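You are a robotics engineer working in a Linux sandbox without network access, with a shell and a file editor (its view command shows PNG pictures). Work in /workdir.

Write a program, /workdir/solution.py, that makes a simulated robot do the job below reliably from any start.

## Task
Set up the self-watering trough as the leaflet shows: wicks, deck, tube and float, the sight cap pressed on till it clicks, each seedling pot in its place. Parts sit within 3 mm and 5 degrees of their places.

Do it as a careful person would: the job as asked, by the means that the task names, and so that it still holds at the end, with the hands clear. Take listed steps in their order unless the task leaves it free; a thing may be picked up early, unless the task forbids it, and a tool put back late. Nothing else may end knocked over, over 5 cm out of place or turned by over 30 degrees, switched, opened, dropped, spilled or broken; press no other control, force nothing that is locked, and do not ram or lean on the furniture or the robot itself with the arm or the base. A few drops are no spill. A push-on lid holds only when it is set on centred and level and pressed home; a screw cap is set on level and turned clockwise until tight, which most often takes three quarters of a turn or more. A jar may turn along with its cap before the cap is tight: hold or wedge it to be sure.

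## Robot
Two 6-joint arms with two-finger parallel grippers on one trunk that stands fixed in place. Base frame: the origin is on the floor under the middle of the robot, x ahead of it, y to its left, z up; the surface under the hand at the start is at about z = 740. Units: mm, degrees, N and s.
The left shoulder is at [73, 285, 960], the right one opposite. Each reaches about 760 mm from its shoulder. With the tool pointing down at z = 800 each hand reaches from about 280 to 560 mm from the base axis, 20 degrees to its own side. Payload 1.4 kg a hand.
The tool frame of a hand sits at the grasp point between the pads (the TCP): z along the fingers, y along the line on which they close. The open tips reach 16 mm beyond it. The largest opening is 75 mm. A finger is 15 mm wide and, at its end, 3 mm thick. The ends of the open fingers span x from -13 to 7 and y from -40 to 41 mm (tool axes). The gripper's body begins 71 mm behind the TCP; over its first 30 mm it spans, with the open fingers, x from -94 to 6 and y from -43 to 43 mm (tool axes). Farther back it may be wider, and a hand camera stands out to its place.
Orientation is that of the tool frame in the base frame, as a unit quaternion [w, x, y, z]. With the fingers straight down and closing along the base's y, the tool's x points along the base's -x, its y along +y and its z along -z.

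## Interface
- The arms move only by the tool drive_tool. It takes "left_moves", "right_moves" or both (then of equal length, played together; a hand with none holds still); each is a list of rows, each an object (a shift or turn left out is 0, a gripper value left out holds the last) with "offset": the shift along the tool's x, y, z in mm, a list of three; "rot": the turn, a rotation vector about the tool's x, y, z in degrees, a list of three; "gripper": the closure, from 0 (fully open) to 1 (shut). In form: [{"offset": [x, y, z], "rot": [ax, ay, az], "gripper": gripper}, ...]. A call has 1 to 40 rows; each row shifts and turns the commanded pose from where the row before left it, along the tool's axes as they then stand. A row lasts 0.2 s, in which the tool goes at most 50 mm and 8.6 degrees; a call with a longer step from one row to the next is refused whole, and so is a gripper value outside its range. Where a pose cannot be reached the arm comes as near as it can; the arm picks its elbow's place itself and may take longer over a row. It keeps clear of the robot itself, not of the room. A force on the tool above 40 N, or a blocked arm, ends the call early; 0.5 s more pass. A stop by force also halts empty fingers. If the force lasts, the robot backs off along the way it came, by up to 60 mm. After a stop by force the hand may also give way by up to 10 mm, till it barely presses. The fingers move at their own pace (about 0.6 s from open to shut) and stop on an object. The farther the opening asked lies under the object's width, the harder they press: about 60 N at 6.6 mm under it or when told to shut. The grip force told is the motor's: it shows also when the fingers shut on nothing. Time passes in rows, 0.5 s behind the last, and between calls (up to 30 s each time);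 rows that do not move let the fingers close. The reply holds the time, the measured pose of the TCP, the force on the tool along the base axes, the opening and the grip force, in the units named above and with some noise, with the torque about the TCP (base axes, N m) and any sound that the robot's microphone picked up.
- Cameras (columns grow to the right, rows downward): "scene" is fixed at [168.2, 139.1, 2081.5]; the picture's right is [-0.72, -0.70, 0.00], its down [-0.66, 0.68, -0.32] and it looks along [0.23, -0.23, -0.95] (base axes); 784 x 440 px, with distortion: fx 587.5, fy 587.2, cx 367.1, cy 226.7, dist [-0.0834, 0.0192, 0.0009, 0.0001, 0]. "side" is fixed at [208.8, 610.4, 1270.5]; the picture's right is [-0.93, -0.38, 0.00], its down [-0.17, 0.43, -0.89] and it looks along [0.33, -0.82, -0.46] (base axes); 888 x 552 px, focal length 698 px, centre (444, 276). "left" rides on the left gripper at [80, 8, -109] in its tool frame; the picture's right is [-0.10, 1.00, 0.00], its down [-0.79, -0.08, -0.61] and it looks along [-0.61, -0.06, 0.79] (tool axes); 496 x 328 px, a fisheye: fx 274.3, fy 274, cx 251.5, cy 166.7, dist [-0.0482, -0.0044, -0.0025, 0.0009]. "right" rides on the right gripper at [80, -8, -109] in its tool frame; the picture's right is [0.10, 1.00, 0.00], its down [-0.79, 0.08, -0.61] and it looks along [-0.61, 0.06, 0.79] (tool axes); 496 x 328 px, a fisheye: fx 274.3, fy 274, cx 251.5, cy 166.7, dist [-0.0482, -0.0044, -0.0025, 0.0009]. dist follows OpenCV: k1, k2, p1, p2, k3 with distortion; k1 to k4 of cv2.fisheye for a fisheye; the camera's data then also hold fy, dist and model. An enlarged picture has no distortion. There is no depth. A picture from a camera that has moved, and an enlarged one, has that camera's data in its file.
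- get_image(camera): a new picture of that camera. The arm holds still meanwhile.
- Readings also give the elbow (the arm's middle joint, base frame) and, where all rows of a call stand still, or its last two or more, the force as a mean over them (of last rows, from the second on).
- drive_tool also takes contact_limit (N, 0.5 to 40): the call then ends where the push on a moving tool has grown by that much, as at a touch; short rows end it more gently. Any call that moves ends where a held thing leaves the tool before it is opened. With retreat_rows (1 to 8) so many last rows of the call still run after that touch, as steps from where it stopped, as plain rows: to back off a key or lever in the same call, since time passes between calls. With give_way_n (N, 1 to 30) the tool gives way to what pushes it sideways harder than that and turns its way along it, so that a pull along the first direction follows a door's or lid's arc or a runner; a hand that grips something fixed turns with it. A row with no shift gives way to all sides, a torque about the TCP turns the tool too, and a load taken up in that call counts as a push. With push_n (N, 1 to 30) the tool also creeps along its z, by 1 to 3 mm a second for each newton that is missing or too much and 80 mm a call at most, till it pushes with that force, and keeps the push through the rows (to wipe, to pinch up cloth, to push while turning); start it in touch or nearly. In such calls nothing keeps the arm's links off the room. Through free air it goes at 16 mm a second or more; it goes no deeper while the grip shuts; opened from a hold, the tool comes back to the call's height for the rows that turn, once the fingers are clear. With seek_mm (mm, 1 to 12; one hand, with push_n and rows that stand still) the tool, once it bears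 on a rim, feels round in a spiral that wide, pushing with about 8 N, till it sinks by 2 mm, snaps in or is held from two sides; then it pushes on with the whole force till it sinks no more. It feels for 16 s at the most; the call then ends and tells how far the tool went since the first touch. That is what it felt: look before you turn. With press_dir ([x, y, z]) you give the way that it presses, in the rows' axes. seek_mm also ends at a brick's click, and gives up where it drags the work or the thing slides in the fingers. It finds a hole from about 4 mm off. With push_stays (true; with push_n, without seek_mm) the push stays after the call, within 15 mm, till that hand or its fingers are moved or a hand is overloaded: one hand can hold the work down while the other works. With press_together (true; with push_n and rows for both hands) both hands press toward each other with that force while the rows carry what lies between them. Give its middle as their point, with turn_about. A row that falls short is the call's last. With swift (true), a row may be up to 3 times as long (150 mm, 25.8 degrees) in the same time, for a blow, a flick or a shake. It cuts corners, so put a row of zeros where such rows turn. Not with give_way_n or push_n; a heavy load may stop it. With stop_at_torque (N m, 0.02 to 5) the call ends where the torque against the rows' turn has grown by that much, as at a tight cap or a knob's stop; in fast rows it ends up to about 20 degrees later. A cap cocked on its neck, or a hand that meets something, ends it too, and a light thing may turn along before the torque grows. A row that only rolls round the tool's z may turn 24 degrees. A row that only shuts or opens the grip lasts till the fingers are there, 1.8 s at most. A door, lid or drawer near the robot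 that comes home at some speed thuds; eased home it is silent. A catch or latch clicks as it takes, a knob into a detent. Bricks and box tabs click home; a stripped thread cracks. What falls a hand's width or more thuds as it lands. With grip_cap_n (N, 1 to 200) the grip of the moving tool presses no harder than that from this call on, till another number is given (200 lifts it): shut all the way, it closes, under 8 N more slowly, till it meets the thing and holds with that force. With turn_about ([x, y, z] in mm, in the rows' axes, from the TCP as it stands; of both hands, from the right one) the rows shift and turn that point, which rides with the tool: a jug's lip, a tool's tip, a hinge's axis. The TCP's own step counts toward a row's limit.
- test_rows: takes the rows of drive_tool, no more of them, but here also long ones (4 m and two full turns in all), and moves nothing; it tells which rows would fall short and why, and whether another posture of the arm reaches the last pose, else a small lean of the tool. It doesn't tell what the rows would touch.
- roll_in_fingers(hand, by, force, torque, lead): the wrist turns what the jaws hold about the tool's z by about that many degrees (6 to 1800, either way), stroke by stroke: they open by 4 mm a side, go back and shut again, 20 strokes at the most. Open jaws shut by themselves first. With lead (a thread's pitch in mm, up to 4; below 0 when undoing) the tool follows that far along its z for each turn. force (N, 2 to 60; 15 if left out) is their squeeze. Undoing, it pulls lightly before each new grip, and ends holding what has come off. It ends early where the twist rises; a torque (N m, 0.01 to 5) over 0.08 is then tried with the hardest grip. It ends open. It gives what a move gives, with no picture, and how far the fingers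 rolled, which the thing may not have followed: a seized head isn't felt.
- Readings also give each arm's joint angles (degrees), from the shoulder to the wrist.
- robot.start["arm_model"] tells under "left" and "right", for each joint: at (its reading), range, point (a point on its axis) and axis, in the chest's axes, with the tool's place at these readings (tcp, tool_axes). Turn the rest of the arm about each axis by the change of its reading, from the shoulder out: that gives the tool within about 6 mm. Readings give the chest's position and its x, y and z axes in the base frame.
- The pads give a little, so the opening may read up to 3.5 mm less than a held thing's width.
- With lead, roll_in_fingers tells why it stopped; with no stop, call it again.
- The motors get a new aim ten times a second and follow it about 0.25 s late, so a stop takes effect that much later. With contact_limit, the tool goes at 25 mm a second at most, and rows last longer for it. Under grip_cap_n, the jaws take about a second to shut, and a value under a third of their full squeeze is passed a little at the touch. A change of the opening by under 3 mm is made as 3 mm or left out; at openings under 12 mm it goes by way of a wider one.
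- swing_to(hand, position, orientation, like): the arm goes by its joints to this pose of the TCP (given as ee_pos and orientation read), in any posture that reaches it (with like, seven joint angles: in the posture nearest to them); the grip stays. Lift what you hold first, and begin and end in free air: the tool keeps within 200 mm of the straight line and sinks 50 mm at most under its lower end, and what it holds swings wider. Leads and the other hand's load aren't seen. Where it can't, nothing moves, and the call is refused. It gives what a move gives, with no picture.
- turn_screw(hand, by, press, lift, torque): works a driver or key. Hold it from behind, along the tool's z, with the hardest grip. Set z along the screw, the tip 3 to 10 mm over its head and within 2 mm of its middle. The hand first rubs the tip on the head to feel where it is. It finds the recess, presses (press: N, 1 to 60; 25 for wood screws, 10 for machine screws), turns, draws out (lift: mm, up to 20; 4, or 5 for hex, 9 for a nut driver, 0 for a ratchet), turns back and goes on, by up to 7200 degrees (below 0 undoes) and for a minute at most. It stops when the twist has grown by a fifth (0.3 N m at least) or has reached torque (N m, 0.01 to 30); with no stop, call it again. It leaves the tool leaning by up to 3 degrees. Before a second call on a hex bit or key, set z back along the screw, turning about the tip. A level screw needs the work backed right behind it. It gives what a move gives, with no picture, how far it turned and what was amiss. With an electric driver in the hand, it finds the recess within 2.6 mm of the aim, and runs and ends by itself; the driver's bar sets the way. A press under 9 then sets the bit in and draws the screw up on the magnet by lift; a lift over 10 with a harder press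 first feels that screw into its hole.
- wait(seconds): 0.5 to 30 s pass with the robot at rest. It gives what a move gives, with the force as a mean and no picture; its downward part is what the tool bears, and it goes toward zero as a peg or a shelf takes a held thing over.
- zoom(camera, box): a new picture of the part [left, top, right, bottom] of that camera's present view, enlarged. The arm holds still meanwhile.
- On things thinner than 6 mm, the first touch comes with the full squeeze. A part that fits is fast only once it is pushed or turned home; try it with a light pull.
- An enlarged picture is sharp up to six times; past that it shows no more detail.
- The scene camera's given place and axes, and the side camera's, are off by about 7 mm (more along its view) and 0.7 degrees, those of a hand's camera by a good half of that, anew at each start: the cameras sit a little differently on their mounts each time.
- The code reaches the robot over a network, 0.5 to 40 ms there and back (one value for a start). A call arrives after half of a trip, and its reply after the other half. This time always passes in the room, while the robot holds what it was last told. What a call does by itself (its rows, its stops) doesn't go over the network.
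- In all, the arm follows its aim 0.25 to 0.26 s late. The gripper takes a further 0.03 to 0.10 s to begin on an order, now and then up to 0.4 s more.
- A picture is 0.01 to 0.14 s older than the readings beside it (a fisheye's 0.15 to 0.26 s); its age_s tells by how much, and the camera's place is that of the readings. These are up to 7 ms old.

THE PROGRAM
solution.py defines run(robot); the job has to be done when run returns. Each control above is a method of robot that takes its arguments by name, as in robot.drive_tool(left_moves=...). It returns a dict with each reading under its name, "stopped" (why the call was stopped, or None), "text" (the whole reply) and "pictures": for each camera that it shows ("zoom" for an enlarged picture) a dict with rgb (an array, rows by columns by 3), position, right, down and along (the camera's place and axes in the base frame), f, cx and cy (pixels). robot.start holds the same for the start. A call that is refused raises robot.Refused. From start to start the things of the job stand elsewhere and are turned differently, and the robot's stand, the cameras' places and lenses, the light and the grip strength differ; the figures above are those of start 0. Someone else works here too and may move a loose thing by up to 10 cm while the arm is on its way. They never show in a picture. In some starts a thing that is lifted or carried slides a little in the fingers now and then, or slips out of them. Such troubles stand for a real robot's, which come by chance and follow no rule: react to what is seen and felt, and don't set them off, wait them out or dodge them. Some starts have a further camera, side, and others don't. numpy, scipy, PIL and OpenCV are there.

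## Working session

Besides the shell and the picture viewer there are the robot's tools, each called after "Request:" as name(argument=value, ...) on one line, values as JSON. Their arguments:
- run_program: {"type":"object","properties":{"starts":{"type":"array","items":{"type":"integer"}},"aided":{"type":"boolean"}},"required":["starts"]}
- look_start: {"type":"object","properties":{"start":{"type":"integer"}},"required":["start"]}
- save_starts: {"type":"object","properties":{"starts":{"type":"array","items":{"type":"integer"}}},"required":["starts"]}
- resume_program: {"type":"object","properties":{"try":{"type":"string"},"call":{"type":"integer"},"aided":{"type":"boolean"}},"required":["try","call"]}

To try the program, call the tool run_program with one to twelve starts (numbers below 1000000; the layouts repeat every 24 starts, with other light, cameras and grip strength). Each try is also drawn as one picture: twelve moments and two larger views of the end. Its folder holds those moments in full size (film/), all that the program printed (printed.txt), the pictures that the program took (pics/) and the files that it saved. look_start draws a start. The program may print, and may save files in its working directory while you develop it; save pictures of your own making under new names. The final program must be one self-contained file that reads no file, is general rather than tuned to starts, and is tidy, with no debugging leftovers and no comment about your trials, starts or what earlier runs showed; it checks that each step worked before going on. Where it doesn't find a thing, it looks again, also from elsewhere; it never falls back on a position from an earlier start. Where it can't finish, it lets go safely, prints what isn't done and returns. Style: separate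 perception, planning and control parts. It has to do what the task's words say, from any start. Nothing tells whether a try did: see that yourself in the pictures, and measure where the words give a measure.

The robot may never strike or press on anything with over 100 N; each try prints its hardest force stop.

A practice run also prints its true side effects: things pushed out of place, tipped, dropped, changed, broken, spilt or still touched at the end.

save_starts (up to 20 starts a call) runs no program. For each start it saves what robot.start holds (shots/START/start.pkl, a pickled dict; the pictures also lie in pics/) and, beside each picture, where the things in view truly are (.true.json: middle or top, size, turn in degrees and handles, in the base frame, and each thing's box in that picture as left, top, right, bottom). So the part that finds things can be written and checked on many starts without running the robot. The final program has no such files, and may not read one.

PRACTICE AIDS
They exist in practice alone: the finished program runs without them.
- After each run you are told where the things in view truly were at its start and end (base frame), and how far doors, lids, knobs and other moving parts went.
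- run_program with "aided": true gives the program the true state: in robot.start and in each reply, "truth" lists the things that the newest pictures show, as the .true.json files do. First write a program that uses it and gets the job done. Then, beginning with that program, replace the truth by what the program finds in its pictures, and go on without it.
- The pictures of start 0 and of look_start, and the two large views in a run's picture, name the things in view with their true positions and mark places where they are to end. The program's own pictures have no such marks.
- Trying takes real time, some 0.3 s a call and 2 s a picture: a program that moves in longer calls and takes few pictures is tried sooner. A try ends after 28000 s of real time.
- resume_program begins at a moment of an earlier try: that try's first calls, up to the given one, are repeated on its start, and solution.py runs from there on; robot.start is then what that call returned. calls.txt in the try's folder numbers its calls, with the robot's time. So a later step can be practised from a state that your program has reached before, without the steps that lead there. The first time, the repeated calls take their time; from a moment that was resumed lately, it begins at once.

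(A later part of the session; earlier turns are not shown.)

```bash
cd /workdir/dev && python3 - <<'E'
from vm import *
for run,c in (('043_start115543',74),('041_start905134',64),('047_start472359',200),('047_start472359',20)):
    m=[m for m in meas(run) if m['kind']=='sight cap' and m['call']==c][0]; v=getview(run,c); W=m['cam']@m['fit']; sc=scr(m)
    print(run,c,[(f.count,round(f.seen,2),round(f.found,2),round(f.score,2)) if f else None for f in [fit_shape(v,CAP.shape,inv(m['cam'])@P,variances(2,1),sc) for P in [W]+CAP.lookalikes(W)]])
E
python3 vm.py 043_start115543 74 && python3 -c "
import cv2; a=cv2.imread('/workdir/v/a.png'); print(a.shape)"
```

```text
043_start115543 74 [(72, np.float64(1.0), 0.92, np.float64(0.58)), (89, np.float64(1.0), 0.36, np.float64(0.19)), (18, np.float64(1.0), 1.0, np.float64(0.74))]
041_start905134 64 [(35, np.float64(0.3), 0.8, np.float64(0.53)), (36, np.float64(0.25), 0.53, np.float64(0.36)), (44, np.float64(0.31), 0.39, np.float64(0.28))]
047_start472359 200 [(91, np.float64(0.75), 0.71, np.float64(0.49)), (67, np.float64(0.44), 0.33, np.float64(0.23)), (151, np.float64(1.0), 0.77, np.float64(0.49))]
047_start472359 20 [(93, np.float64(0.97), 0.4, np.float64(0.29)), (91, np.float64(0.63), 0.22, np.float64(0.17)), (67, np.float64(1.0), 0.63, np.float64(0.42))]
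(496, 496, 3)
```

View /workdir/v/a.png

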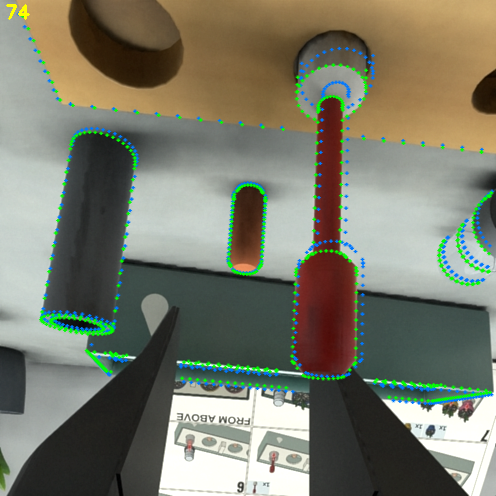

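```bash
cd /workdir/dev && cat > e_tmp.py <<'E'
from ed import *
sub('c_edges.py',"    return bool(kept and changed and changed.found > 0.6 and changed.score > kept.score + 0.03)",
"""    comparable = kept and changed and changed.count > 0.6 * kept.count
    return bool(comparable and changed.found > 0.6 and changed.score > kept.score + 0.03)""")
E
python3 e_tmp.py; cat > t55.py <<'E'
from vm import *
rows=[]
for d in sorted(glob.glob('/workdir/runs/04[3-57]_*')):
    run=os.path.basename(d); M=[m for m in meas(run) if m['kind']=='trough' and m['fit'] is not None]
    for m in M[:14:2]:
        v=getview(run,m['call']); T=m['fit']; eye=inv(T)[:3,3]; s=np.sign(eye[1])
        f=fit_shape(v,TROUGH.shape,T,variances(.3,.2),scr(m))
        if not f or f.found<0.85 or abs(eye[1])<60: continue
        x=np.linspace(-120,120,40); zs=np.arange(-6,8,0.25); P=np.array([[(xx,39.1*s,z) for xx in x] for z in zs]); px=v.project(apply(T,P.reshape(-1,3))).reshape(len(zs),-1,2)
        ok=v.holds(px.reshape(-1,2)).reshape(len(zs),-1).all(0)
        if ok.sum()<15: continue
        g=cv2.remap(v.log.mean(2).astype(np.float32),px[:,ok].astype(np.float32),None,cv2.INTER_LINEAR); p=np.median(g,axis=1); dd=p[:-4]-p[4:]
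        rows.append((np.degrees(np.arctan2(eye[2],abs(eye[1])-39)),zs[2+dd.argmax()],dd.max(),zs[2+dd.argmin()],dd.min()))
r=np.array(rows)
for a,b in ((0,35),(35,42),(42,50),(50,58),(58,66),(66,75),(75,90)):
    k=(r[:,0]>a)&(r[:,0]<=b)
    if k.any(): print(a,b,k.sum(),'z',np.percentile(r[k,1],[10,50,90]),'step',np.percentile(r[k,2],[10,50]),'| other',np.percentile(r[k,3],[10,50,90]),np.median(r[k,4]).round(2))
E
python3 t55.py
```

```text
0 35 6 z [-1.12 -0.25  0.12] step [0.47 0.59] | other [2.38 3.   3.25] -0.4
35 42 1 z [-1.75 -1.75 -1.75] step [0.64 0.64] | other [1.5 1.5 1.5] -0.61
42 50 15 z [-2.05 -0.75 -0.25] step [0.17 0.38] | other [1.75 2.25 3.05] -0.37
50 58 14 z [-2.6  -1.   -0.25] step [0.21 0.3 ] | other [1.57 2.38 2.68] -0.48
58 66 26 z [-3.88 -2.5  -1.25] step [0.07 0.14] | other [1.75 2.25 5.5 ] -0.12
66 75 25 z [-5.   -3.25 -1.75] step [0.03 0.1 ] | other [1.   1.5  5.25] -0.08
75 90 6 z [-4.62 -2.88  1.62] step [0.01 0.03] | other [-1.88  1.38  3.75] -0.04
```

```bash
cd /workdir/dev && cat > t56.py <<'E'
from vm import *
new=trough_shape(); new.rectangle(134.2,39.1,2.4,(0,1),LIGHT,9,facing=(1,-0.8))
def both(run,m):
    v=getview(run,m['call']); cov=1.5*m['cov']+0.05*level_variances(m['cam']@m['T'],(2.5,2.5,.1),(.1,.1,1))
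    return v,[fit_shape(v,s,m['T'],cov,scr(m)) for s in (TROUGH.shape,new)]
run='047_start36331'; P=[]
for m in meas(run):
    if m['kind']=='trough' and 105<=m['call']<=175:
        v,fs=both(run,m); p=[apply(v.told@f.pose,(-40,0,18)) for f in fs]; P.append(np.r_[p[0],p[1],fs[0].found,fs[1].found])
P=np.array(P); print(len(P),'sd old',P[:,:3].std(0),'new',P[:,3:6].std(0),'found',P[:,6:].mean(0)); print((P[:,3:6]-P[:,3:6].mean(0)).T.round(1))
D=[]
for d in sorted(glob.glob('/workdir/runs/04[45]_*')):
    run=os.path.basename(d)
    for m in [m for m in meas(run) if m['kind']=='trough' and m['fit'] is not None][1:16:2]:
        v,fs=both(run,m)
        if all(fs) and fs[1].count>fs[0].count+3:
            D.append(np.r_[apply(inv(fs[0].pose)@fs[1].pose,(0,0,18))-(0,0,18),fs[0].found,fs[1].found]*(1,np.sign(inv(m['T'])[1,3]),1,1,1))
D=np.array(D); print(len(D),'mean',D.mean(0),'sd',D.std(0),'max',np.abs(D).max(0))
E
timeout 570 python3 t56.py
```

```text
16 sd old [3.83 3.09 1.62] new [5.29 4.3  1.92] found [0.81 0.78]
[[-1.3  7.4  5.4  1.8  3.9  3.   4.7  3.  -7.3 -8.4  2.5 -2.6  6.7 -6.  -5.4 -7.4]
 [ 0.2  4.2  5.5  2.1  2.5  2.4  3.3  3.6 -6.2 -6.   5.  -4.   2.9 -4.1 -5.9 -5.5]
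 [-0.8 -2.6 -2.1  0.7  0.6  1.1 -0.3  0.6 -0.3 -0.3 -3.8  5.3  0.1  1.3  0.5 -0. ]]
20 mean [-0.13 -1.23 -0.01  0.88  0.89] sd [1.61 2.96 0.51 0.08 0.08] max [ 5.62 10.62  1.27  1.    0.99]
```

```bash
cd /workdir; ls; ls src dev runs | head -120; wc -l src/*.py
```

```text
cache
dev
pics
runs
shots
solution.py
src
start0
v
dev:
build.py
cal2.py
calib.py
cat.py
ck.py
collect.py
common.py
drop.py
e_body.py
e_look.py
e_scene.py
e_servo.py
e_servo2.py
e_stiff.py
e_tmp.py
ed.py
exp_base.py
fing.pkl
fing.py
kin.py
layouts.py
leaf.py
leaf2.py
lib.py
lint.py
log.py
mont.py
pl.py
plotlay.py
r.py
rec.py
sheet.py
sv.py
sv2.py
sv3.py
sv4.py
sv5.py
sv6.py
svall.sh
t1.py
t10.py
t11.py
t12.py
t13.py
t14.py
t15.py
t2.py
t20.py
t21.py
t3.py
t30.py
t31.py
t32.py
t33.py
t34.py
t35.py
t4.py
t40.py
t41.py
t42.py
t43.py
t44.py
t45.py
t46.py
t47.py
t48.py
t49.py
t5.py
t50.py
t51.py
t52.py
t53.py
t54.py
t55.py
t56.py
t6.py
t7.py
t8.py
t9.py
t_body.py
t_body2.py
t_body3.py
t_drive.py
t_drive2.py
t_f.py
t_servo.py
t_servo2.py
vm.py
vm2.py
x_firm.py

runs:
003_start0
005_start0
006_start0
007_start0
008_start0
008_start1
008_start6
009_start10
009_start11
009_start12
009_start13
009_start14
009_start2
009_start3
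009_start4
009_start5
009_start7
009_start8
009_start9
010_start15
010_start16
010_start17
010_start18
010_start19
010_start20
010_start21
010_start22
   333 src/a_geometry.py
   249 src/b_parts.py
   205 src/c_edges.py
   164 src/d_belief.py
   454 src/e_survey.py
   114 src/e_teyes.py
   348 src/f_plan.py
   170 src/h_hand.py
   353 src/i_handle.py
   152 src/j_job.py
  2542 total
```

```bash
cd /workdir; python3 dev/build.py && python3 dev/lint.py; wc solution.py; diff -r cache/src_047 src; cat src/j_job.py
```

```text
2544 lines; longest 120 triple blanks 0
  2544  15871 126339 solution.py
diff -r cache/src_047/a_geometry.py src/a_geometry.py
99a100,105
> def turned_about(T, z, angle):
>     """The pose T turned about the upright through the point `z` of its own axis."""
>     pivot = frame(None, apply(T, z * UP))
>     return pivot @ frame(about(2, angle)) @ inv(pivot) @ T
> 
> 
diff -r cache/src_047/b_parts.py src/b_parts.py
183a184
>     Where the ends differ but look nearly alike, `pivots` are the points of its axis about which they may be confused.
187c188
<                  reversible=False, two_ended=False, far_shape=None):
---
>                  reversible=False, pivots=(), far_shape=None):
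189c190
<         self.steps, self.slabs, self.round = steps, slabs, bool(steps)
---
>         self.steps, self.slabs, self.pivots, self.round = steps, slabs, pivots, bool(steps)
191d191
<         self.two_ended = two_ended                   # the ends differ, but look nearly alike
197,200c197,199
<     def turned_round(self, T, angle=180):
<         """The pose T turned about the upright through the part's middle; half a turn changes its ends over."""
<         middle = frame(None, apply(T, UP * self.height / 2))
<         return middle @ frame(about(2, angle)) @ inv(middle) @ T
---
>     def lookalikes(self, T):
>         """The poses in which the part, with its ends changed over, looks much as it does at pose T."""
>         return [turned_about(T, pivot, 180) for pivot in self.pivots]
232c231
< TROUGH = Kind("trough", trough_shape(), slabs=WALLS, two_ended=True)
---
> TROUGH = Kind("trough", trough_shape(), slabs=WALLS, pivots=[0])
240c239
<             slabs=[(0, 0, 129, 34, PLATE), (0, 0, 6, 16, 29)], squeeze=40, two_ended=True)
---
>             slabs=[(0, 0, 129, 34, PLATE), (0, 0, 6, 16, 29)], squeeze=40, pivots=[0])
246c245
<            steps=[(15, 50)], squeeze=35, two_ended=True, far_shape=cap_shape(3.4))
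---
>            steps=[(15, 50)], squeeze=35, pivots=[25, 5.5], far_shape=cap_shape(3.4))
diff -r cache/src_047/c_edges.py src/c_edges.py
193a194,205
> def fits_better_flipped(view, shape, T, flip, covariance, screens):
>     """Whether a shape that is expected at T clearly fits better at T @ flip; the flip is a half turn."""
>     fits = [fit_shape(view, shape, T @ F, adjoint(inv(F)) @ covariance @ adjoint(inv(F)).T, screens)
>             for F in (np.eye(4), flip)]
>     if not all(fits):
>         return False
>     T = fits[0].pose if fits[0].score > fits[1].score else fits[1].pose @ flip
>     kept, changed = (fit_shape(view, shape, pose, variances(1, 0.5), screens) for pose in (T, T @ flip))
>     comparable = kept and changed and changed.count > 0.6 * kept.count
>     return bool(comparable and changed.found > 0.6 and changed.score > kept.score + 0.03)
> 
> 
diff -r cache/src_047/e_survey.py src/e_survey.py
202c202
<         for pose in [kind.turned_round(self.eye @ f.pose) for f in fits[:2] if kind.two_ended]:
---
>         for pose in [other for f in fits[:2] for other in kind.lookalikes(self.eye @ f.pose)]:
351c351
<         return thing.kind.two_ended and not filled
---
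>         return bool(thing.kind.pivots) and not filled
diff -r cache/src_047/e_teyes.py src/e_teyes.py
82d81
<         shape, screens, turned = thing.kind.shape, self.screens(hand, thing), thing.kind.turned_round(thing.pose)
84,91c83,86
<         flip, covariance = inv(thing.pose) @ turned, 1.5 * covariance + thing.shake()
<         fits = [fit_shape(view, shape, T @ F, adjoint(inv(F)) @ covariance @ adjoint(inv(F)).T, screens)
<                 for F in (np.eye(4), flip)]
<         if all(fits):
<             T = fits[0].pose if fits[0].score > fits[1].score else fits[1].pose @ flip
<             kept, changed = (fit_shape(view, shape, pose, variances(1, 0.5), screens) for pose in (T, T @ flip))
<             if kept and changed and changed.found > 0.6 and changed.score > kept.score + 0.03:
<                 thing.rest(turned, 6, 3)
---
>         covariance, screens = 1.5 * covariance + thing.shake(), self.screens(hand, thing)
>         for turned in thing.kind.lookalikes(thing.pose):
>             if fits_better_flipped(view, thing.kind.shape, T, inv(thing.pose) @ turned, covariance, screens):
>                 return thing.rest(turned, 6, 3)
104c99
<         poses += [kind.turned_round(pose) for pose in poses if kind.two_ended]
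---
>         poses += [other for pose in poses for other in kind.lookalikes(pose)]
diff -r cache/src_047/f_plan.py src/f_plan.py
185c185
<     return [Site(shifted(kind.turned_round(thing.pose, turn + skew), max(kind.spare, 2 * bool(skew)) * UP),
---
>     return [Site(shifted(turned_about(thing.pose, kind.height / 2, turn + skew), max(kind.spare, 2 * bool(skew)) * UP),


# ======================================================================================
# The job
# ======================================================================================

def leaflet_steps(b):
    """The steps in the leaflet's order, each as (parts, their seats)."""
    wick_seats = [Seat(b.trough, x, FLOOR, [10], 62, 2.5, ((0, 0), (4, 1), (7, 3))) for x in WICK_SEATS]
    steps = [(b.wicks, wick_seats),
             ([b.deck], [Seat(b.trough, 0, LEDGE, [12], 24, 5, ((0, 0),))]),
             ([b.tube], [Seat(b.deck, TUBE_SEAT, FLOOR - LEDGE, [45.6, 10], 62, 4, ((0, 0), (4, 1)), snug=45.6)]),
             ([b.float], [Seat(b.tube, 0, 0, [70], 80, 4, ((4, 0), (10, 0.5)))]),
             ([b.cap], [Seat(b.tube, 0, 70 - CAP_DEPTH, [26, CAP_DEPTH], 36, 4, ((0, 0),), snug=CAP_DEPTH)])]
    for colour in ("yellow", "pink", "blue"):
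        drops = ((1, 0), (5, 0.7), (10, 1.5), (17, 3))
        steps.append(([b.pots[colour]], [Seat(b.deck, POT_SEATS[colour], -26, [30], 40, 2.5, drops)]))
    return steps


class Job:
    """Works through the steps, and starts afresh from what it sees whenever something has gone wrong."""

    PATIENCE = 32          # for one part: each pick or place takes 1 of it, each trouble 4

    def __init__(self, robot):
        self.bench = Bench()
        self.hands = [Hand(robot, side, self.bench.belief) for side in ("left", "right")]
        self.eyes = Eyes(robot, self.bench, self.hands)
        self.planner = Planner(self.bench, self.hands)
        self.handler = Handler(self.bench, self.eyes, self.planner, self.hands)
        self.steps, self.failures = leaflet_steps(self.bench), (Trouble, robot.Refused, np.linalg.LinAlgError)
        self.hop, self.deliveries = None, 0
        self.surveyed = self.reviewed = False

    def prepare(self):
        """Measures how the hands' cameras sit, and clears the scene camera's view."""
        for hand in self.hands:
            for gap in (FULL_GAP, 40):
                hand.open(gap)
                self.eyes.find_fingers(hand)
            hand.follow([hand.parked])

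    def survey(self):
        for hand in self.hands:
            self.handler.park(hand)
        self.eyes.survey()
        self.surveyed = True

    def find_trough(self):
        trough = self.bench.trough
        if trough.state == "lost":
            self.handler.search(trough)
            self.survey()
        self.handler.sight([min(self.hands, key=lambda hand: np.linalg.norm(hand.arm.base - trough.middle))], trough)
        self.eyes.map_clutter()

    def fetch(self, things, seats):
        """Picks up one of the things, or what is in its way."""
        if all(thing.state == "lost" for thing in things):
            self.handler.search(things[0], seats)
        things, seen = [thing for thing in things if thing.state == "loose"], set()
        while True:
            plan = self.planner.next_hop(things, [site for seat in seats for site in seat.sites()])
            if not plan:
                unsure = [t for t in things + self.bench.neighbours(seats[0].pose[:3, 3], 150) if not t.sighted]
                if not unsure:
                    things[0].refute(0.5)
                    raise Trouble(f"there is no way to bring the {things[0].kind.name} to its place")
                self.handler.sight(self.hands, unsure[0])
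                continue
            thing, self.hop = plan
            if (thing, self.hop.hand) in seen:
                self.deliveries = 0
                return self.handler.take(thing, self.hop)
            self.handler.approach(thing, self.hop)
            seen.add((thing, self.hop.hand))

    def deliver(self, hand):
        """Brings the held part to where its hop ends; if that keeps failing, it is set down to be taken anew."""
        self.deliveries += 1
        target = self.hop.target
        hopeful = self.bench.trough.sighted and self.deliveries <= (2 if target.seat else 1)
        site = hopeful and self.handler.carry(hand, target.seat.sites() if target.seat else [target])
        if not site:
            self.handler.put_aside(hand)
        elif site.seat:
            self.handler.insert(hand, site)
        else:
            self.handler.set_down(hand, site)

    def open_steps(self):
        """The parts and the free seats of the steps that aren't done."""
        steps = [([t for t in things if t.state != "seated"],
                  [seat for seat in seats if not any(t.state == "seated" and t.place is seat for t in things)])
                 for things, seats in self.steps]
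        return [(things, seats) for things, seats in steps if seats]

    def advance(self):
        """Does what is to be done next."""
        if not self.surveyed:
            self.survey()
        holders, steps = [hand for hand in self.hands if hand.held], self.open_steps()
        if holders:
            self.deliver(holders[0])
        elif self.bench.trough.state == "lost" or not self.bench.trough.sighted:
            self.find_trough()
        elif steps:
            self.fetch(*steps[0])
        else:
            self.handler.review([*self.bench.pots.values(), self.bench.cap])
            self.reviewed = True

    def attempt(self, action, *arguments):
        """Tells whether the action went without trouble; after trouble the table has to be surveyed again."""
        try:
            action(*arguments)
        except self.failures as trouble:
            print("Trouble:", trouble)
            self.surveyed = False
            return False
        return True

    def work(self):
        """Goes on till all is done and checked, or till one part has used up the patience."""
        patience, fewest = self.PATIENCE, np.inf
        while patience > 0 and not self.reviewed:
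            patience -= 1 if self.attempt(self.advance) else 4
            left = sum(len(seats) for _, seats in self.open_steps())
            if left < fewest:
                patience, fewest = self.PATIENCE, left

    def finish(self):
        """Lets go of what is still held, draws the hands back and tells how the job stands."""
        for hand in self.hands:
            for way in (self.handler.put_aside, self.handler.let_go):
                if hand.held:
                    self.attempt(way, hand)
            self.attempt(self.handler.park, hand)
        left = [thing.kind.name for things, _ in self.open_steps() for thing in things]
        if self.bench.cap.state == "seated" and not self.handler.cap_clicked:
            left.append("the sight cap is on, but didn't click")
        print("Not done: " + ", ".join(left) if left else "The trough is set up.")


def run(robot):
    job = Job(robot)
    job.prepare()
    try:
        job.work()
    finally:
        job.finish()
```

```bash
cd /workdir; cat src/i_handle.py src/h_hand.py
```

```text
# ======================================================================================
# Control: taking, carrying and placing parts
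# ======================================================================================

class Trouble(Exception):
    """A step didn't go as planned; the bench has to be looked over again."""


class Handler:
    """Carries out hops, checking each stage by sight and touch."""

    def __init__(self, bench, eyes, planner, hands):
        self.bench, self.eyes, self.planner, self.hands = bench, eyes, planner, hands
        self.cap_clicked = False

    # ---- travelling

    def balls(self, hand):
        """Balls that outline the hand and its load."""
        balls = hand_balls(hand.gap)
        if hand.held:
            part = hand.held.kind.balls()
            balls = np.vstack([balls, np.c_[apply(hand.held.local, part[:, :3]), part[:, 3]]])
        return balls

    def swing(self, hand, q, gap=None):
        """Travels to the joint angles through free air."""
        room = self.planner.room()
        for _ in range(3):
            way = find_way(room, hand.arm, hand.joints, q, self.balls(hand))
            arrived = hand.follow(way[1:], 25 if hand.held else 35, gap)
            self.check_grip(hand)
            if arrived:
                return
            hand.go(shifted(hand.pose, 15 * UP))
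        raise Trouble("the arm doesn't get through")

    def travel(self, hand, pose, gap=None):
        """Brings a hand to a pose, once the other one is out of the way."""
        for other in self.hands:
            if other is not hand:
                self.park(other)
        self.swing(hand, hand.arm.solve(pose)[0], gap)
        hand.settle(pose, 4, 1)

    def park(self, hand):
        if np.abs(hand.joints - hand.parked).max() > 8:
            self.swing(hand, hand.parked)

    def check_grip(self, hand):
        if hand.held and hand.gap < hand.held_gap - 4:
            thing, hand.held = hand.held, None
            thing.lose()
            raise Trouble(f"the {thing.kind.name} slipped out of the fingers")

    # ---- looking

    def look_over(self, hand, thing):
        """Measures a loose thing and its neighbours, the plainest first; tells what `Eyes.measure` tells of it."""
        bench, eyes = self.bench, self.eyes
        near = [t for t in bench.neighbours(thing.middle, 110) if t is not thing]
        for t in near + [thing]:
            t.doubt(t.shake() / 8)
        view, seen = eyes.picture(hand, [thing], 80), {}
        for t in sorted(near + [thing], key=lambda t: -eyes.in_sight(hand, view, bench.stand_in(t))):
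            if t is thing and bench.either_way(thing) and not thing.sighted:
                eyes.check_ends(hand, view, thing)
            seen[t] = eyes.measure(hand, view, bench.stand_in(t))
        if seen[thing]:
            thing.sighted = hand.registered = True
        missing = [t for t in near if seen[t] is False and not t.rechecked and t.in_full_view(hand.camera, view)]
        for t in near:
            t.rechecked = t in missing or (t.rechecked and not seen[t])
        if missing:
            raise Trouble(f"the {missing[0].kind.name} may have been moved")
        return seen[thing]

    def look_from(self, hand, pose, thing):
        """Looks a thing over from a pose; a hand that hasn't seen anything yet also measures its fingers there."""
        self.travel(hand, pose, FULL_GAP)
        if not hand.registered:
            self.eyes.find_fingers(hand)
        return self.look_over(hand, thing)

    def sight(self, hands, thing):
        """Makes sure from a safe height that a loose thing is where it is thought to be.

        Each hand first looks at the trough, which shows where its camera truly is.
        """
        trough = self.bench.trough
        for hand, pose in self.planner.viewpoints(hands, thing.corners, 260, thing)[:2]:
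            if not hand.registered and thing is not trough:
                for _, over_trough in self.planner.viewpoints([hand], trough.corners, 260, trough)[:1]:
                    self.look_from(hand, over_trough, trough)
            if self.look_from(hand, pose, thing):
                return
        thing.refute(0 if thing.sighted else 1)
        raise Trouble(f"the {thing.kind.name} isn't where it was")

    def search(self, thing, seats=()):
        """Looks with the hands' cameras for a thing that the scene camera doesn't show."""
        guesses = [shifted(seat.pose, up * UP) for seat in seats for up in (0, 10)]
        within = 110 if thing.kind.round else 160
        for n, point in enumerate(self.planner.search_places(thing)):
            views = self.planner.viewpoints(self.hands, ring_points(60, 15, n=8) + point, 2.6 * within)
            for hand, pose in views[:2 if n < 3 else 1]:
                self.travel(hand, pose, FULL_GAP)
                if self.eyes.search(hand, thing, point, within, guesses):
                    return
        raise Trouble(f"the {thing.kind.name} is nowhere to be seen")

    def measure_held(self, hand):
        """Measures how the part sits in the fingers; tells what `Eyes.measure` tells."""
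        thing = hand.held
        thing.doubt(thing.shake() / 100)
        return self.eyes.measure(hand, self.eyes.picture(hand, [thing], 8), thing)

    # ---- taking

    def hover(self, thing, hop):
        """Brings the open hand over the thing; tells whether it sees it from there."""
        gap, rise = opening(hop.grasp, hop.source), max(thing.top - hop.take[2, 3] + 30, 45)
        pose = hover_pose(self.planner.room(), hop.hand.arm, hop.take, rise, hand_balls(gap))
        self.travel(hop.hand, pose, min(gap + 20, FULL_GAP))
        return self.look_over(hop.hand, thing)

    def approach(self, thing, hop):
        """Looks at the thing with the hand that is to take it."""
        if not (hop.hand.registered and self.hover(thing, hop)):
            self.sight([hop.hand], thing)

    def take(self, thing, hop):
        """Comes down round the thing, correcting by sight on the way, grips it and lifts it."""
        hand, kind, gap = hop.hand, thing.kind, opening(hop.grasp, hop.source)
        grasp, rise = inv(thing.pose) @ hop.take, max(thing.top - hop.take[2, 3] + 20, 20)
        away = twist_between(hand.pose, hop.take)
        if np.linalg.norm(away[3:]) > 12 * DEG or np.linalg.norm(away[:3]) > 1.5 * rise + 60:
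            self.hover(thing, hop)
        above = shifted(thing.pose @ grasp, rise * UP)
        hand.go(shifted(above, max(hand.pose[2, 3] - above[2, 3], 0) * UP), above, gap=gap)
        for height in (rise, 0):
            seen = self.eyes.measure(hand, self.eyes.picture(hand, [thing], 8), thing)
            if seen is False and height:
                thing.refute(0.4)
                raise Trouble(f"the {kind.name} isn't where it was")
            if seen is None:
                self.look_over(hand, thing)
            hand.settle(shifted(thing.pose @ grasp, height * UP), 1.2)
            hand.settle(thing.pose @ grasp, 1.2)
        hand.close(kind.squeeze)
        if not -4 < hand.gap - hop.grasp.width < (8 if thing.lying else 3):
            hand.open(gap)
            hand.go(above)
            thing.refute(0.4)
            raise Trouble(f"the fingers didn't close well on the {kind.name}")
        thing.grip(hand.tool, hop.grasp)
        hand.held, hand.held_gap = thing, hand.gap
        hand.go(shifted(hand.pose, hop.source.rise * UP))
        self.check_grip(hand)

    # ---- setting down

    def holding_at(self, hand, pose):
        """The tool's pose that brings the held part to a pose; a round part keeps its present spin."""
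        thing = hand.held
        if thing.kind.round:
            pose = frame(turn_onto(thing.pose[:3, 2], pose[:3, 2]) @ thing.pose[:3, :3], pose[:3, 3])
        return pose @ inv(thing.local)

    def carry(self, hand, sites):
        """Takes the held part to a place above the best of the sites, and tells which; None if none will do.

        A part that has slid in the fingers on the way gets a new plan.
        """
        thing = hand.held
        for _ in range(3):
            placing, grip = self.planner.placing(thing, hand, sites), thing.local
            if not placing:
                return None
            site, pose = placing
            self.travel(hand, shifted(pose, site.rise * UP))
            if self.measure_held(hand) is False and site.seat:
                raise Trouble(f"the {thing.kind.name} isn't seen in the fingers")
            if np.linalg.norm((grip - thing.local)[:3, 3]) < 4 and angle_between(grip[:3, 2], thing.local[:3, 2]) < 4:
                break
        return site

    def release(self, hand, site):
        """Opens the fingers and draws them up."""
        thing, hand.held = hand.held, None
        hand.open(min(hand.gap + 2 * site.play + 1, FULL_GAP))
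        hand.go(shifted(hand.pose, max(thing.top - hand.pose[2, 3] + 25, 25) * UP), step=8)

    def set_down(self, hand, site):
        """Lowers the held part onto the table and lets it go."""
        thing = hand.held
        hand.settle(self.holding_at(hand, shifted(site.pose, 5 * UP)), 0.8)
        hand.settle(self.holding_at(hand, shifted(site.pose, -0.5 * UP)), 0.8, 2)
        self.check_grip(hand)
        if thing.pose[2, 3] > site.pose[2, 3] + 9:
            raise Trouble(f"something is under the {thing.kind.name}")
        thing.rest(shifted(site.pose, (thing.pose - site.pose)[:3, 3] * (1, 1, 0)), 3, 4)
        self.release(hand, site)

    def put_aside(self, hand):
        """Sets the held part down at any free place."""
        site = self.carry(hand, self.planner.stops(self.planner.room(), hand.held)) or self.carry(
            hand, self.planner.stops(self.planner.room(), hand.held, lying=True))
        if not site:
            raise Trouble(f"there is no place for the {hand.held.kind.name}")
        self.set_down(hand, site)

    def let_go(self, hand):
        """Lowers the held part right where it is till it touches something, and opens the fingers."""
        thing = hand.held
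        hand.go(shifted(hand.pose, (TABLE - thing.corners[:, 2].min()) * UP), step=4, touching=True, contact_limit=8)
        thing.lose()
        self.release(hand, Site(thing.pose))

    # ---- inserting

    def hold_over(self, hand, seat, height):
        """The tool's pose that holds the part `height` over its seat."""
        pose = self.holding_at(hand, shifted(seat.pose, height * UP))
        if hand.arm.solve(pose)[1] < -1.5:
            raise Trouble(f"the arm can't bring the {hand.held.kind.name} to its place as it is held")
        return pose

    def look_in(self, hand, seat):
        """Measures the held part and what it is to enter in one picture."""
        self.check_grip(hand)
        view = hand.camera.look_at(seat.outline(hand.held), 8)
        for thing in dict.fromkeys((self.bench.landmark, seat.guide, hand.held)):
            self.eyes.measure(hand, view, thing)

    def align(self, hand, seat, height):
        """Holds the part `height` over its seat, looking and correcting until it is about centred there."""
        for _ in range(4):
            hand.settle(self.hold_over(hand, seat, height), 1.0, 3, hand.held.local[:3, 3])
            self.look_in(hand, seat)
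            if seat.offset(hand.held) < 2 and seat.lean(hand.held) < 1.5:
                return

    def lower(self, hand, seat, height, width=0.0):
        """Centres the part and lowers it gently to a height over its seat; tells whether it got there.

        With a `width` it bears on what it meets, and feels round in a spiral that wide.
        """
        goal = self.hold_over(hand, seat, height)
        spiral = [shifted(goal, direction(30 * i) * width * np.sqrt(i / 32)) for i in range(1, 33)] + [goal]
        hand.go(shifted(goal, (hand.pose - goal)[2, 3] * UP), goal, *spiral * bool(width), step=3, touching=True)
        self.check_grip(hand)
        miss = (hand.pose - goal)[:3, 3]
        return miss[2] < 3 and np.hypot(*miss[:2]) < 6

    def enter(self, hand, seat, height):
        """Leads the part's foot through an opening; where it meets the rim, it feels for the way in."""
        for width in (2.0, 3.0, 4.0):
            self.align(hand, seat, height + 3)
            if self.lower(hand, seat, height - 6):
                return
            self.look_in(hand, seat)
            if self.lower(hand, seat, height - 7, width):
                return
            self.look_in(hand, seat)
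            hand.go(self.hold_over(hand, seat, height + 3))
        raise Trouble(f"the {hand.held.kind.name} doesn't go in")

    def leaning(self, hand, seat, way, clear, out, height, lean):
        """The tool's pose that leans the held part one `way`, with its foot `out` mm off its seat toward `clear`."""
        foot = seat.pose[:3, 3] + out * clear + height * UP
        return self.holding_at(hand, frame(rot(np.cross(UP, way) * lean * DEG), foot))

    def hook(self, hand, seat, gate):
        """Works a part through a snug opening: its low side catches the rim, and it is righted against that."""
        thing, ahead = hand.held, heading(hand.pose[:3, 2] - hand.pose[:3, 0])
        ways = [direction(ahead + turn) for turn in (0, 180, 90, -90)]
        poses = np.array([self.leaning(hand, seat, way, way, 0, gate, 15) for way in ways])
        way = ways[np.argmin(hold_costs(self.planner.room(), hand.arm, poses, hand.gap, 5) + (0, 1, 3, 3))]
        clear = way if thing.kind is CAP else -way      # the cap goes round its rim, the tube inside
        at, foot = functools.partial(self.leaning, hand, seat, way, clear), thing.local[:3, 3]
        for out, over in ((3, 1), (4.5, 0), (2, 0.5), (6, -1)):
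            for _ in range(2):
                hand.settle(at(out, gate + 6, 15), 0.8, 3, foot)
                self.look_in(hand, seat)
            hand.go(at(out, gate + over, 15), step=3, touching=True)
            hand.bear([(at(0, gate + over, 15), 0 * UP), (at(1 - out, gate + over - 0.5, 15), -0.7 * clear)], foot)
            hand.bear([(at(-2, gate - 1, 10), -0.7 * clear - UP), (at(-2, gate - 3, 5), -0.7 * clear - 2 * UP),
                       (at(-1, gate - 6, 0), -0.3 * clear - 3 * UP)], foot)
            self.look_in(hand, seat)
            if seat.height(thing) < gate - 3 and seat.offset(thing) < 7 and seat.lean(thing) < 6:
                return
            hand.go(shifted(hand.pose, (gate + 7 - seat.height(thing)) * UP))
        raise Trouble(f"the {thing.kind.name} doesn't go in")

    def press(self, hand, seat):
        """Presses the cap down, harder each time, till it clicks."""
        for force in (14, 20, 26, 32):
            pose = self.hold_over(hand, seat, seat.height(hand.held))
            hand.bear([(pose, -f * UP) for f in (3, force, force, 0)], hand.held.local[:3, 3])
            self.look_in(hand, seat)
            self.cap_clicked = hand.clicked
            if self.cap_clicked:
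                return
        if seat.height(hand.held) > 2:
            raise Trouble("the sight cap doesn't go home")

    def insert(self, hand, site):
        """Leads the held part through its seat's openings, one after the other, and lets it go there."""
        thing, seat, landmark = hand.held, site.seat, self.bench.landmark
        self.bench.trough.doubt(self.bench.trough.shake() / 8)
        if self.eyes.measure(hand, self.eyes.picture(hand, [landmark], 10), landmark) is False:
            raise Trouble("the trough isn't where it was")
        hand.clicked = False
        for gate in seat.gates:
            if gate > site.drop:
                (self.hook if gate == seat.snug else self.enter)(hand, seat, gate)
        if thing.kind is CAP:
            self.press(hand, seat)
        elif seat.height(thing) > site.drop + 2:
            self.lower(hand, seat, site.drop)
        thing.seat(seat)
        self.release(hand, site)
        self.inspect([hand], thing)

    def sits(self, hand, view, thing):
        """Whether the picture shows the part in its place."""
        for guide in dict.fromkeys((self.bench.landmark, thing.place.guide)):
            self.eyes.measure(hand, view, guide)
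        return self.eyes.measure(hand, view, thing) and thing.place.holds(thing)

    def inspect(self, hands, thing):
        """Looks, if need be from several sides, at whether a part that was let go sits in its place."""
        for hand, pose in self.planner.viewpoints(hands, thing.corners, 180 + thing.kind.radius, thing):
            self.travel(hand, pose)
            if self.sits(hand, self.eyes.picture(hand, [thing], 60 if thing.kind.round else 15), thing):
                return
            thing.seat(thing.place)
        if not (thing.kind is CAP and self.cap_clicked):
            thing.lose()
            raise Trouble(f"the {thing.kind.name} doesn't sit right")

    def review(self, things):
        """Checks in one picture that the things still sit in their places, and looks closer where that isn't clear."""
        for hand, pose in self.planner.viewpoints(self.hands, np.vstack([t.corners for t in things]), 260, *things)[:1]:
            self.travel(hand, pose)
            view = self.eyes.picture(hand, [self.bench.trough, *things], 10)
            things = [t for t in things if not self.sits(hand, view, t)]
        for thing in things:
            thing.seat(thing.place)
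            self.inspect(self.hands, thing)


# ======================================================================================
# Control: one hand
# ======================================================================================

ROW_UNITS = np.array([1, 1, 1, DEG, DEG, DEG])


class Lead:
    """Learns by how much each joint must be led: by an offset, and by its friction in the way that it turns."""

    FRICTION = np.array([0.1, 0.43, 0.15, 0.15, 0.2, 0.15])
    SCATTER = np.array([0.09, 0.14, 0.25, 0.22, 0.1, 0.1])

    def __init__(self):
        self.state = np.c_[np.zeros(6), self.FRICTION]
        self.P = np.zeros((6, 2, 2))
        self.doubt(0.4, 0.3)

    def doubt(self, offset, friction=0.0):
        self.P[:, 0, 0] += offset ** 2
        self.P[:, 1, 1] += (friction * self.FRICTION) ** 2

    def angles(self, ways):
        return self.state[:, 0] + ways * self.state[:, 1]

    def learn(self, ways, short, travel):
        """Takes in by how much the joints fell short after turning these ways (from -1 to 1)."""
        short = np.clip(short, -2.5, 2.5)
        self.doubt(0.025 + 0.008 * travel + np.abs(short).max() ** 2 / 6, min(0.02 + 0.005 * travel, 0.2))
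        A = np.c_[np.ones(6), ways]
        spread = np.einsum("jab,jb->ja", self.P, A)
        gain = spread / ((spread * A).sum(1) + self.SCATTER ** 2)[:, None]
        self.state += gain * short[:, None]
        self.state[:, 0] = np.clip(self.state[:, 0], -3, 3)
        self.state[:, 1] = np.clip(self.state[:, 1], 0.3 * self.FRICTION, 3 * self.FRICTION)
        self.P -= gain[:, :, None] * spread[:, None]


class Hand:
    """Drives one arm to true poses, keeping track of the pose that its motors aim at."""

    def __init__(self, robot, side, belief):
        self.robot, self.side = robot, side
        self.model = Arm(robot.start["arm_model"][side], np.array(robot.start["chest position"]))
        self.reply = robot.start
        self.tool = ToolNode(belief, self.model, *self._readings())
        self.camera = Camera(robot, side, belief, self.tool)
        self.aim, self.lead, self.load = self.tool.told, Lead(), np.zeros(3)
        self.held = self.held_gap = None
        self.clicked = False         # a click was heard while it moved
        self.registered = False      # its camera has seen a known thing
        self.parked = np.array([80 * np.sign(self.model.base[1]), -5, 95, 75, 0, 0])

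    def _readings(self):
        w, x, y, z = self.reply[self.side + "_orientation"]
        told = frame(Rotation.from_quat([x, y, z, w]).as_matrix(), self.reply[self.side + "_ee_pos"])
        return told, self.model.angles(self.reply[self.side + "_joint angles"])

    @property
    def arm(self):
        """The arm as it truly stands; `model` is the arm as the readings have it."""
        return self.model.adjusted(self.tool.shift, self.tool.error)

    @property
    def pose(self):
        return self.tool.pose

    @property
    def joints(self):
        return self.tool.q + self.tool.error

    def outline(self):
        """The arm as a line of points."""
        pose, points, _ = self.arm.chain(self.joints)
        return np.vstack([points[:5], pose[:3, 3]])

    @property
    def gap(self):
        return self.reply[self.side + "_finger_gap"]

    def send(self, aims, gap=None, **options):
        """Leads the motors' aim through the poses, in rows that are rounded as the robot rounds them.

        Tells whether the calls ran to their end.
        """
        rows = []
        for aim in aims:
            start, d = self.aim, twist_between(self.aim, aim)
            n = int(max(np.linalg.norm(d[:3]) / 48, np.linalg.norm(d[3:]) / (8 * DEG))) + 1
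            for i in range(1, n + 1):
                row = np.round(twist_between(self.aim, blend(start, aim, i / n)) / ROW_UNITS, 1)
                rows.append({"offset": row[:3].tolist(), "rot": row[3:].tolist()})
                self.aim = twisted(self.aim, row * ROW_UNITS)
        if gap is not None:
            rows[0]["gripper"] = float(np.clip(1 - gap / FULL_GAP, 0, 1))
        for i in range(0, len(rows), 40):
            self.reply = self.robot.drive_tool(**{self.side + "_moves": rows[i:i + 40]}, **options)
            self.tool.moved(*self._readings())
            self.clicked |= bool(re.search(r"heard:.*(snap|click)", self.reply["text"]))
            if self.reply["stopped"]:
                self.aim, self.lead = self.tool.told, Lead()
                return False
        return True

    def drive(self, path, gap=None, touching=False, **options):
        """Follows joint angles, a set a row, as the motors are to read them; tells whether the arm got near the end."""
        q, self.load = np.vstack([self.model.solve(self.tool.told)[0], path]), np.zeros(3)
        rows = np.r_[1:len(q), len(q) - 1]
        ways = np.clip((q[np.minimum(rows + 2, len(q) - 1)] - q[np.maximum(rows - 3, 0)]) / 0.2, -1, 1)
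        if not self.send(self.model.pose(q[rows] + self.lead.angles(ways)), gap, **options):
            return False
        if touching:
            return True
        if np.linalg.norm(twist_between(self.model.pose(q[-1]), self.tool.told)[:3]) > 25:
            self.aim, self.lead = self.tool.told, Lead()
            return False
        self.lead.learn(ways[-1], q[-1] - self.model.solve(self.tool.told)[0], np.abs(q[-1] - q[0]).max())
        return True

    def follow(self, joint_path, step=35, gap=None):
        """Travels along true joint angles at `step` mm a row."""
        q = np.vstack([self.joints, joint_path])
        moves = np.linalg.norm(np.diff(self.model.pose(q)[:, :3, 3], axis=0), axis=1)
        along = np.r_[0, np.cumsum(np.maximum(moves / step, np.abs(np.diff(q, axis=0)).max(1) / 6.5) + 1e-6)]
        at = np.linspace(0, along[-1], int(along[-1]) + 2)[1:]
        return self.drive(np.array([np.interp(at, along, column) for column in q.T]).T - self.tool.error, gap)

    def go(self, *poses, step=12, **options):
        """Moves in straight lines through true poses nearby at `step` mm a row."""
        path = [self.tool.told]
        for start, goal in ((path[-1], self.tool.told_for(pose)) for pose in poses):
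            d = twist_between(start, goal)
            n = int(max(np.linalg.norm(d[:3]) / step, np.linalg.norm(d[3:]) / (4 * DEG))) + 1
            path += [blend(start, goal, i / n) for i in range(1, n + 1)]
        return self.drive(self.model.solve(np.array(path[1:]))[0], **options)

    def settle(self, pose, within=1.0, tries=3, point=(0, 0, 0)):
        """Goes to the pose and corrects until a point of the tool is centred; its height counts less."""
        for _ in range(tries):
            miss = (apply(pose, point) - apply(self.pose, point)) * (1, 1, 0.4)
            askew = np.linalg.norm(twist_between(self.pose, pose)[3:])
            if np.linalg.norm(miss) < within and askew < max(within, 0.8) * DEG:
                break
            if not self.go(pose):
                return False
        return True

    def bear(self, stages, point):
        """Passes through stages (true pose, force), leading the soft joints so that a tool's point exerts the force."""
        path, pose, force = [], self.pose, self.load
        for next_pose, next_force in stages:
            d = twist_between(pose, next_pose)
            shift, turn, push = (np.linalg.norm(v) for v in (d[:3], d[3:], next_force - force))
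            n = int(max(shift / 2, turn / (1.5 * DEG), push / 2.1, 2)) + 1
            for s in np.arange(1, n + 1) / n:
                T = blend(pose, next_pose, s)
                f = T[:3, :3].T @ (force + s * (next_force - force))
                q = self.model.solve(self.tool.told_for(T))[0]
                torques = self.model.jacobian(q + self.tool.error).T @ np.r_[f, np.cross(point, f)] / DEG
                path.append(q + torques / Arm.STIFFNESS)
            pose, force = next_pose, next_force
        self.load = force * self.drive(np.array(path), touching=True)

    def open(self, gap):
        self.send([self.aim], gap)

    def close(self, force):
        self.send([self.aim], 0, grip_cap_n=force)
```

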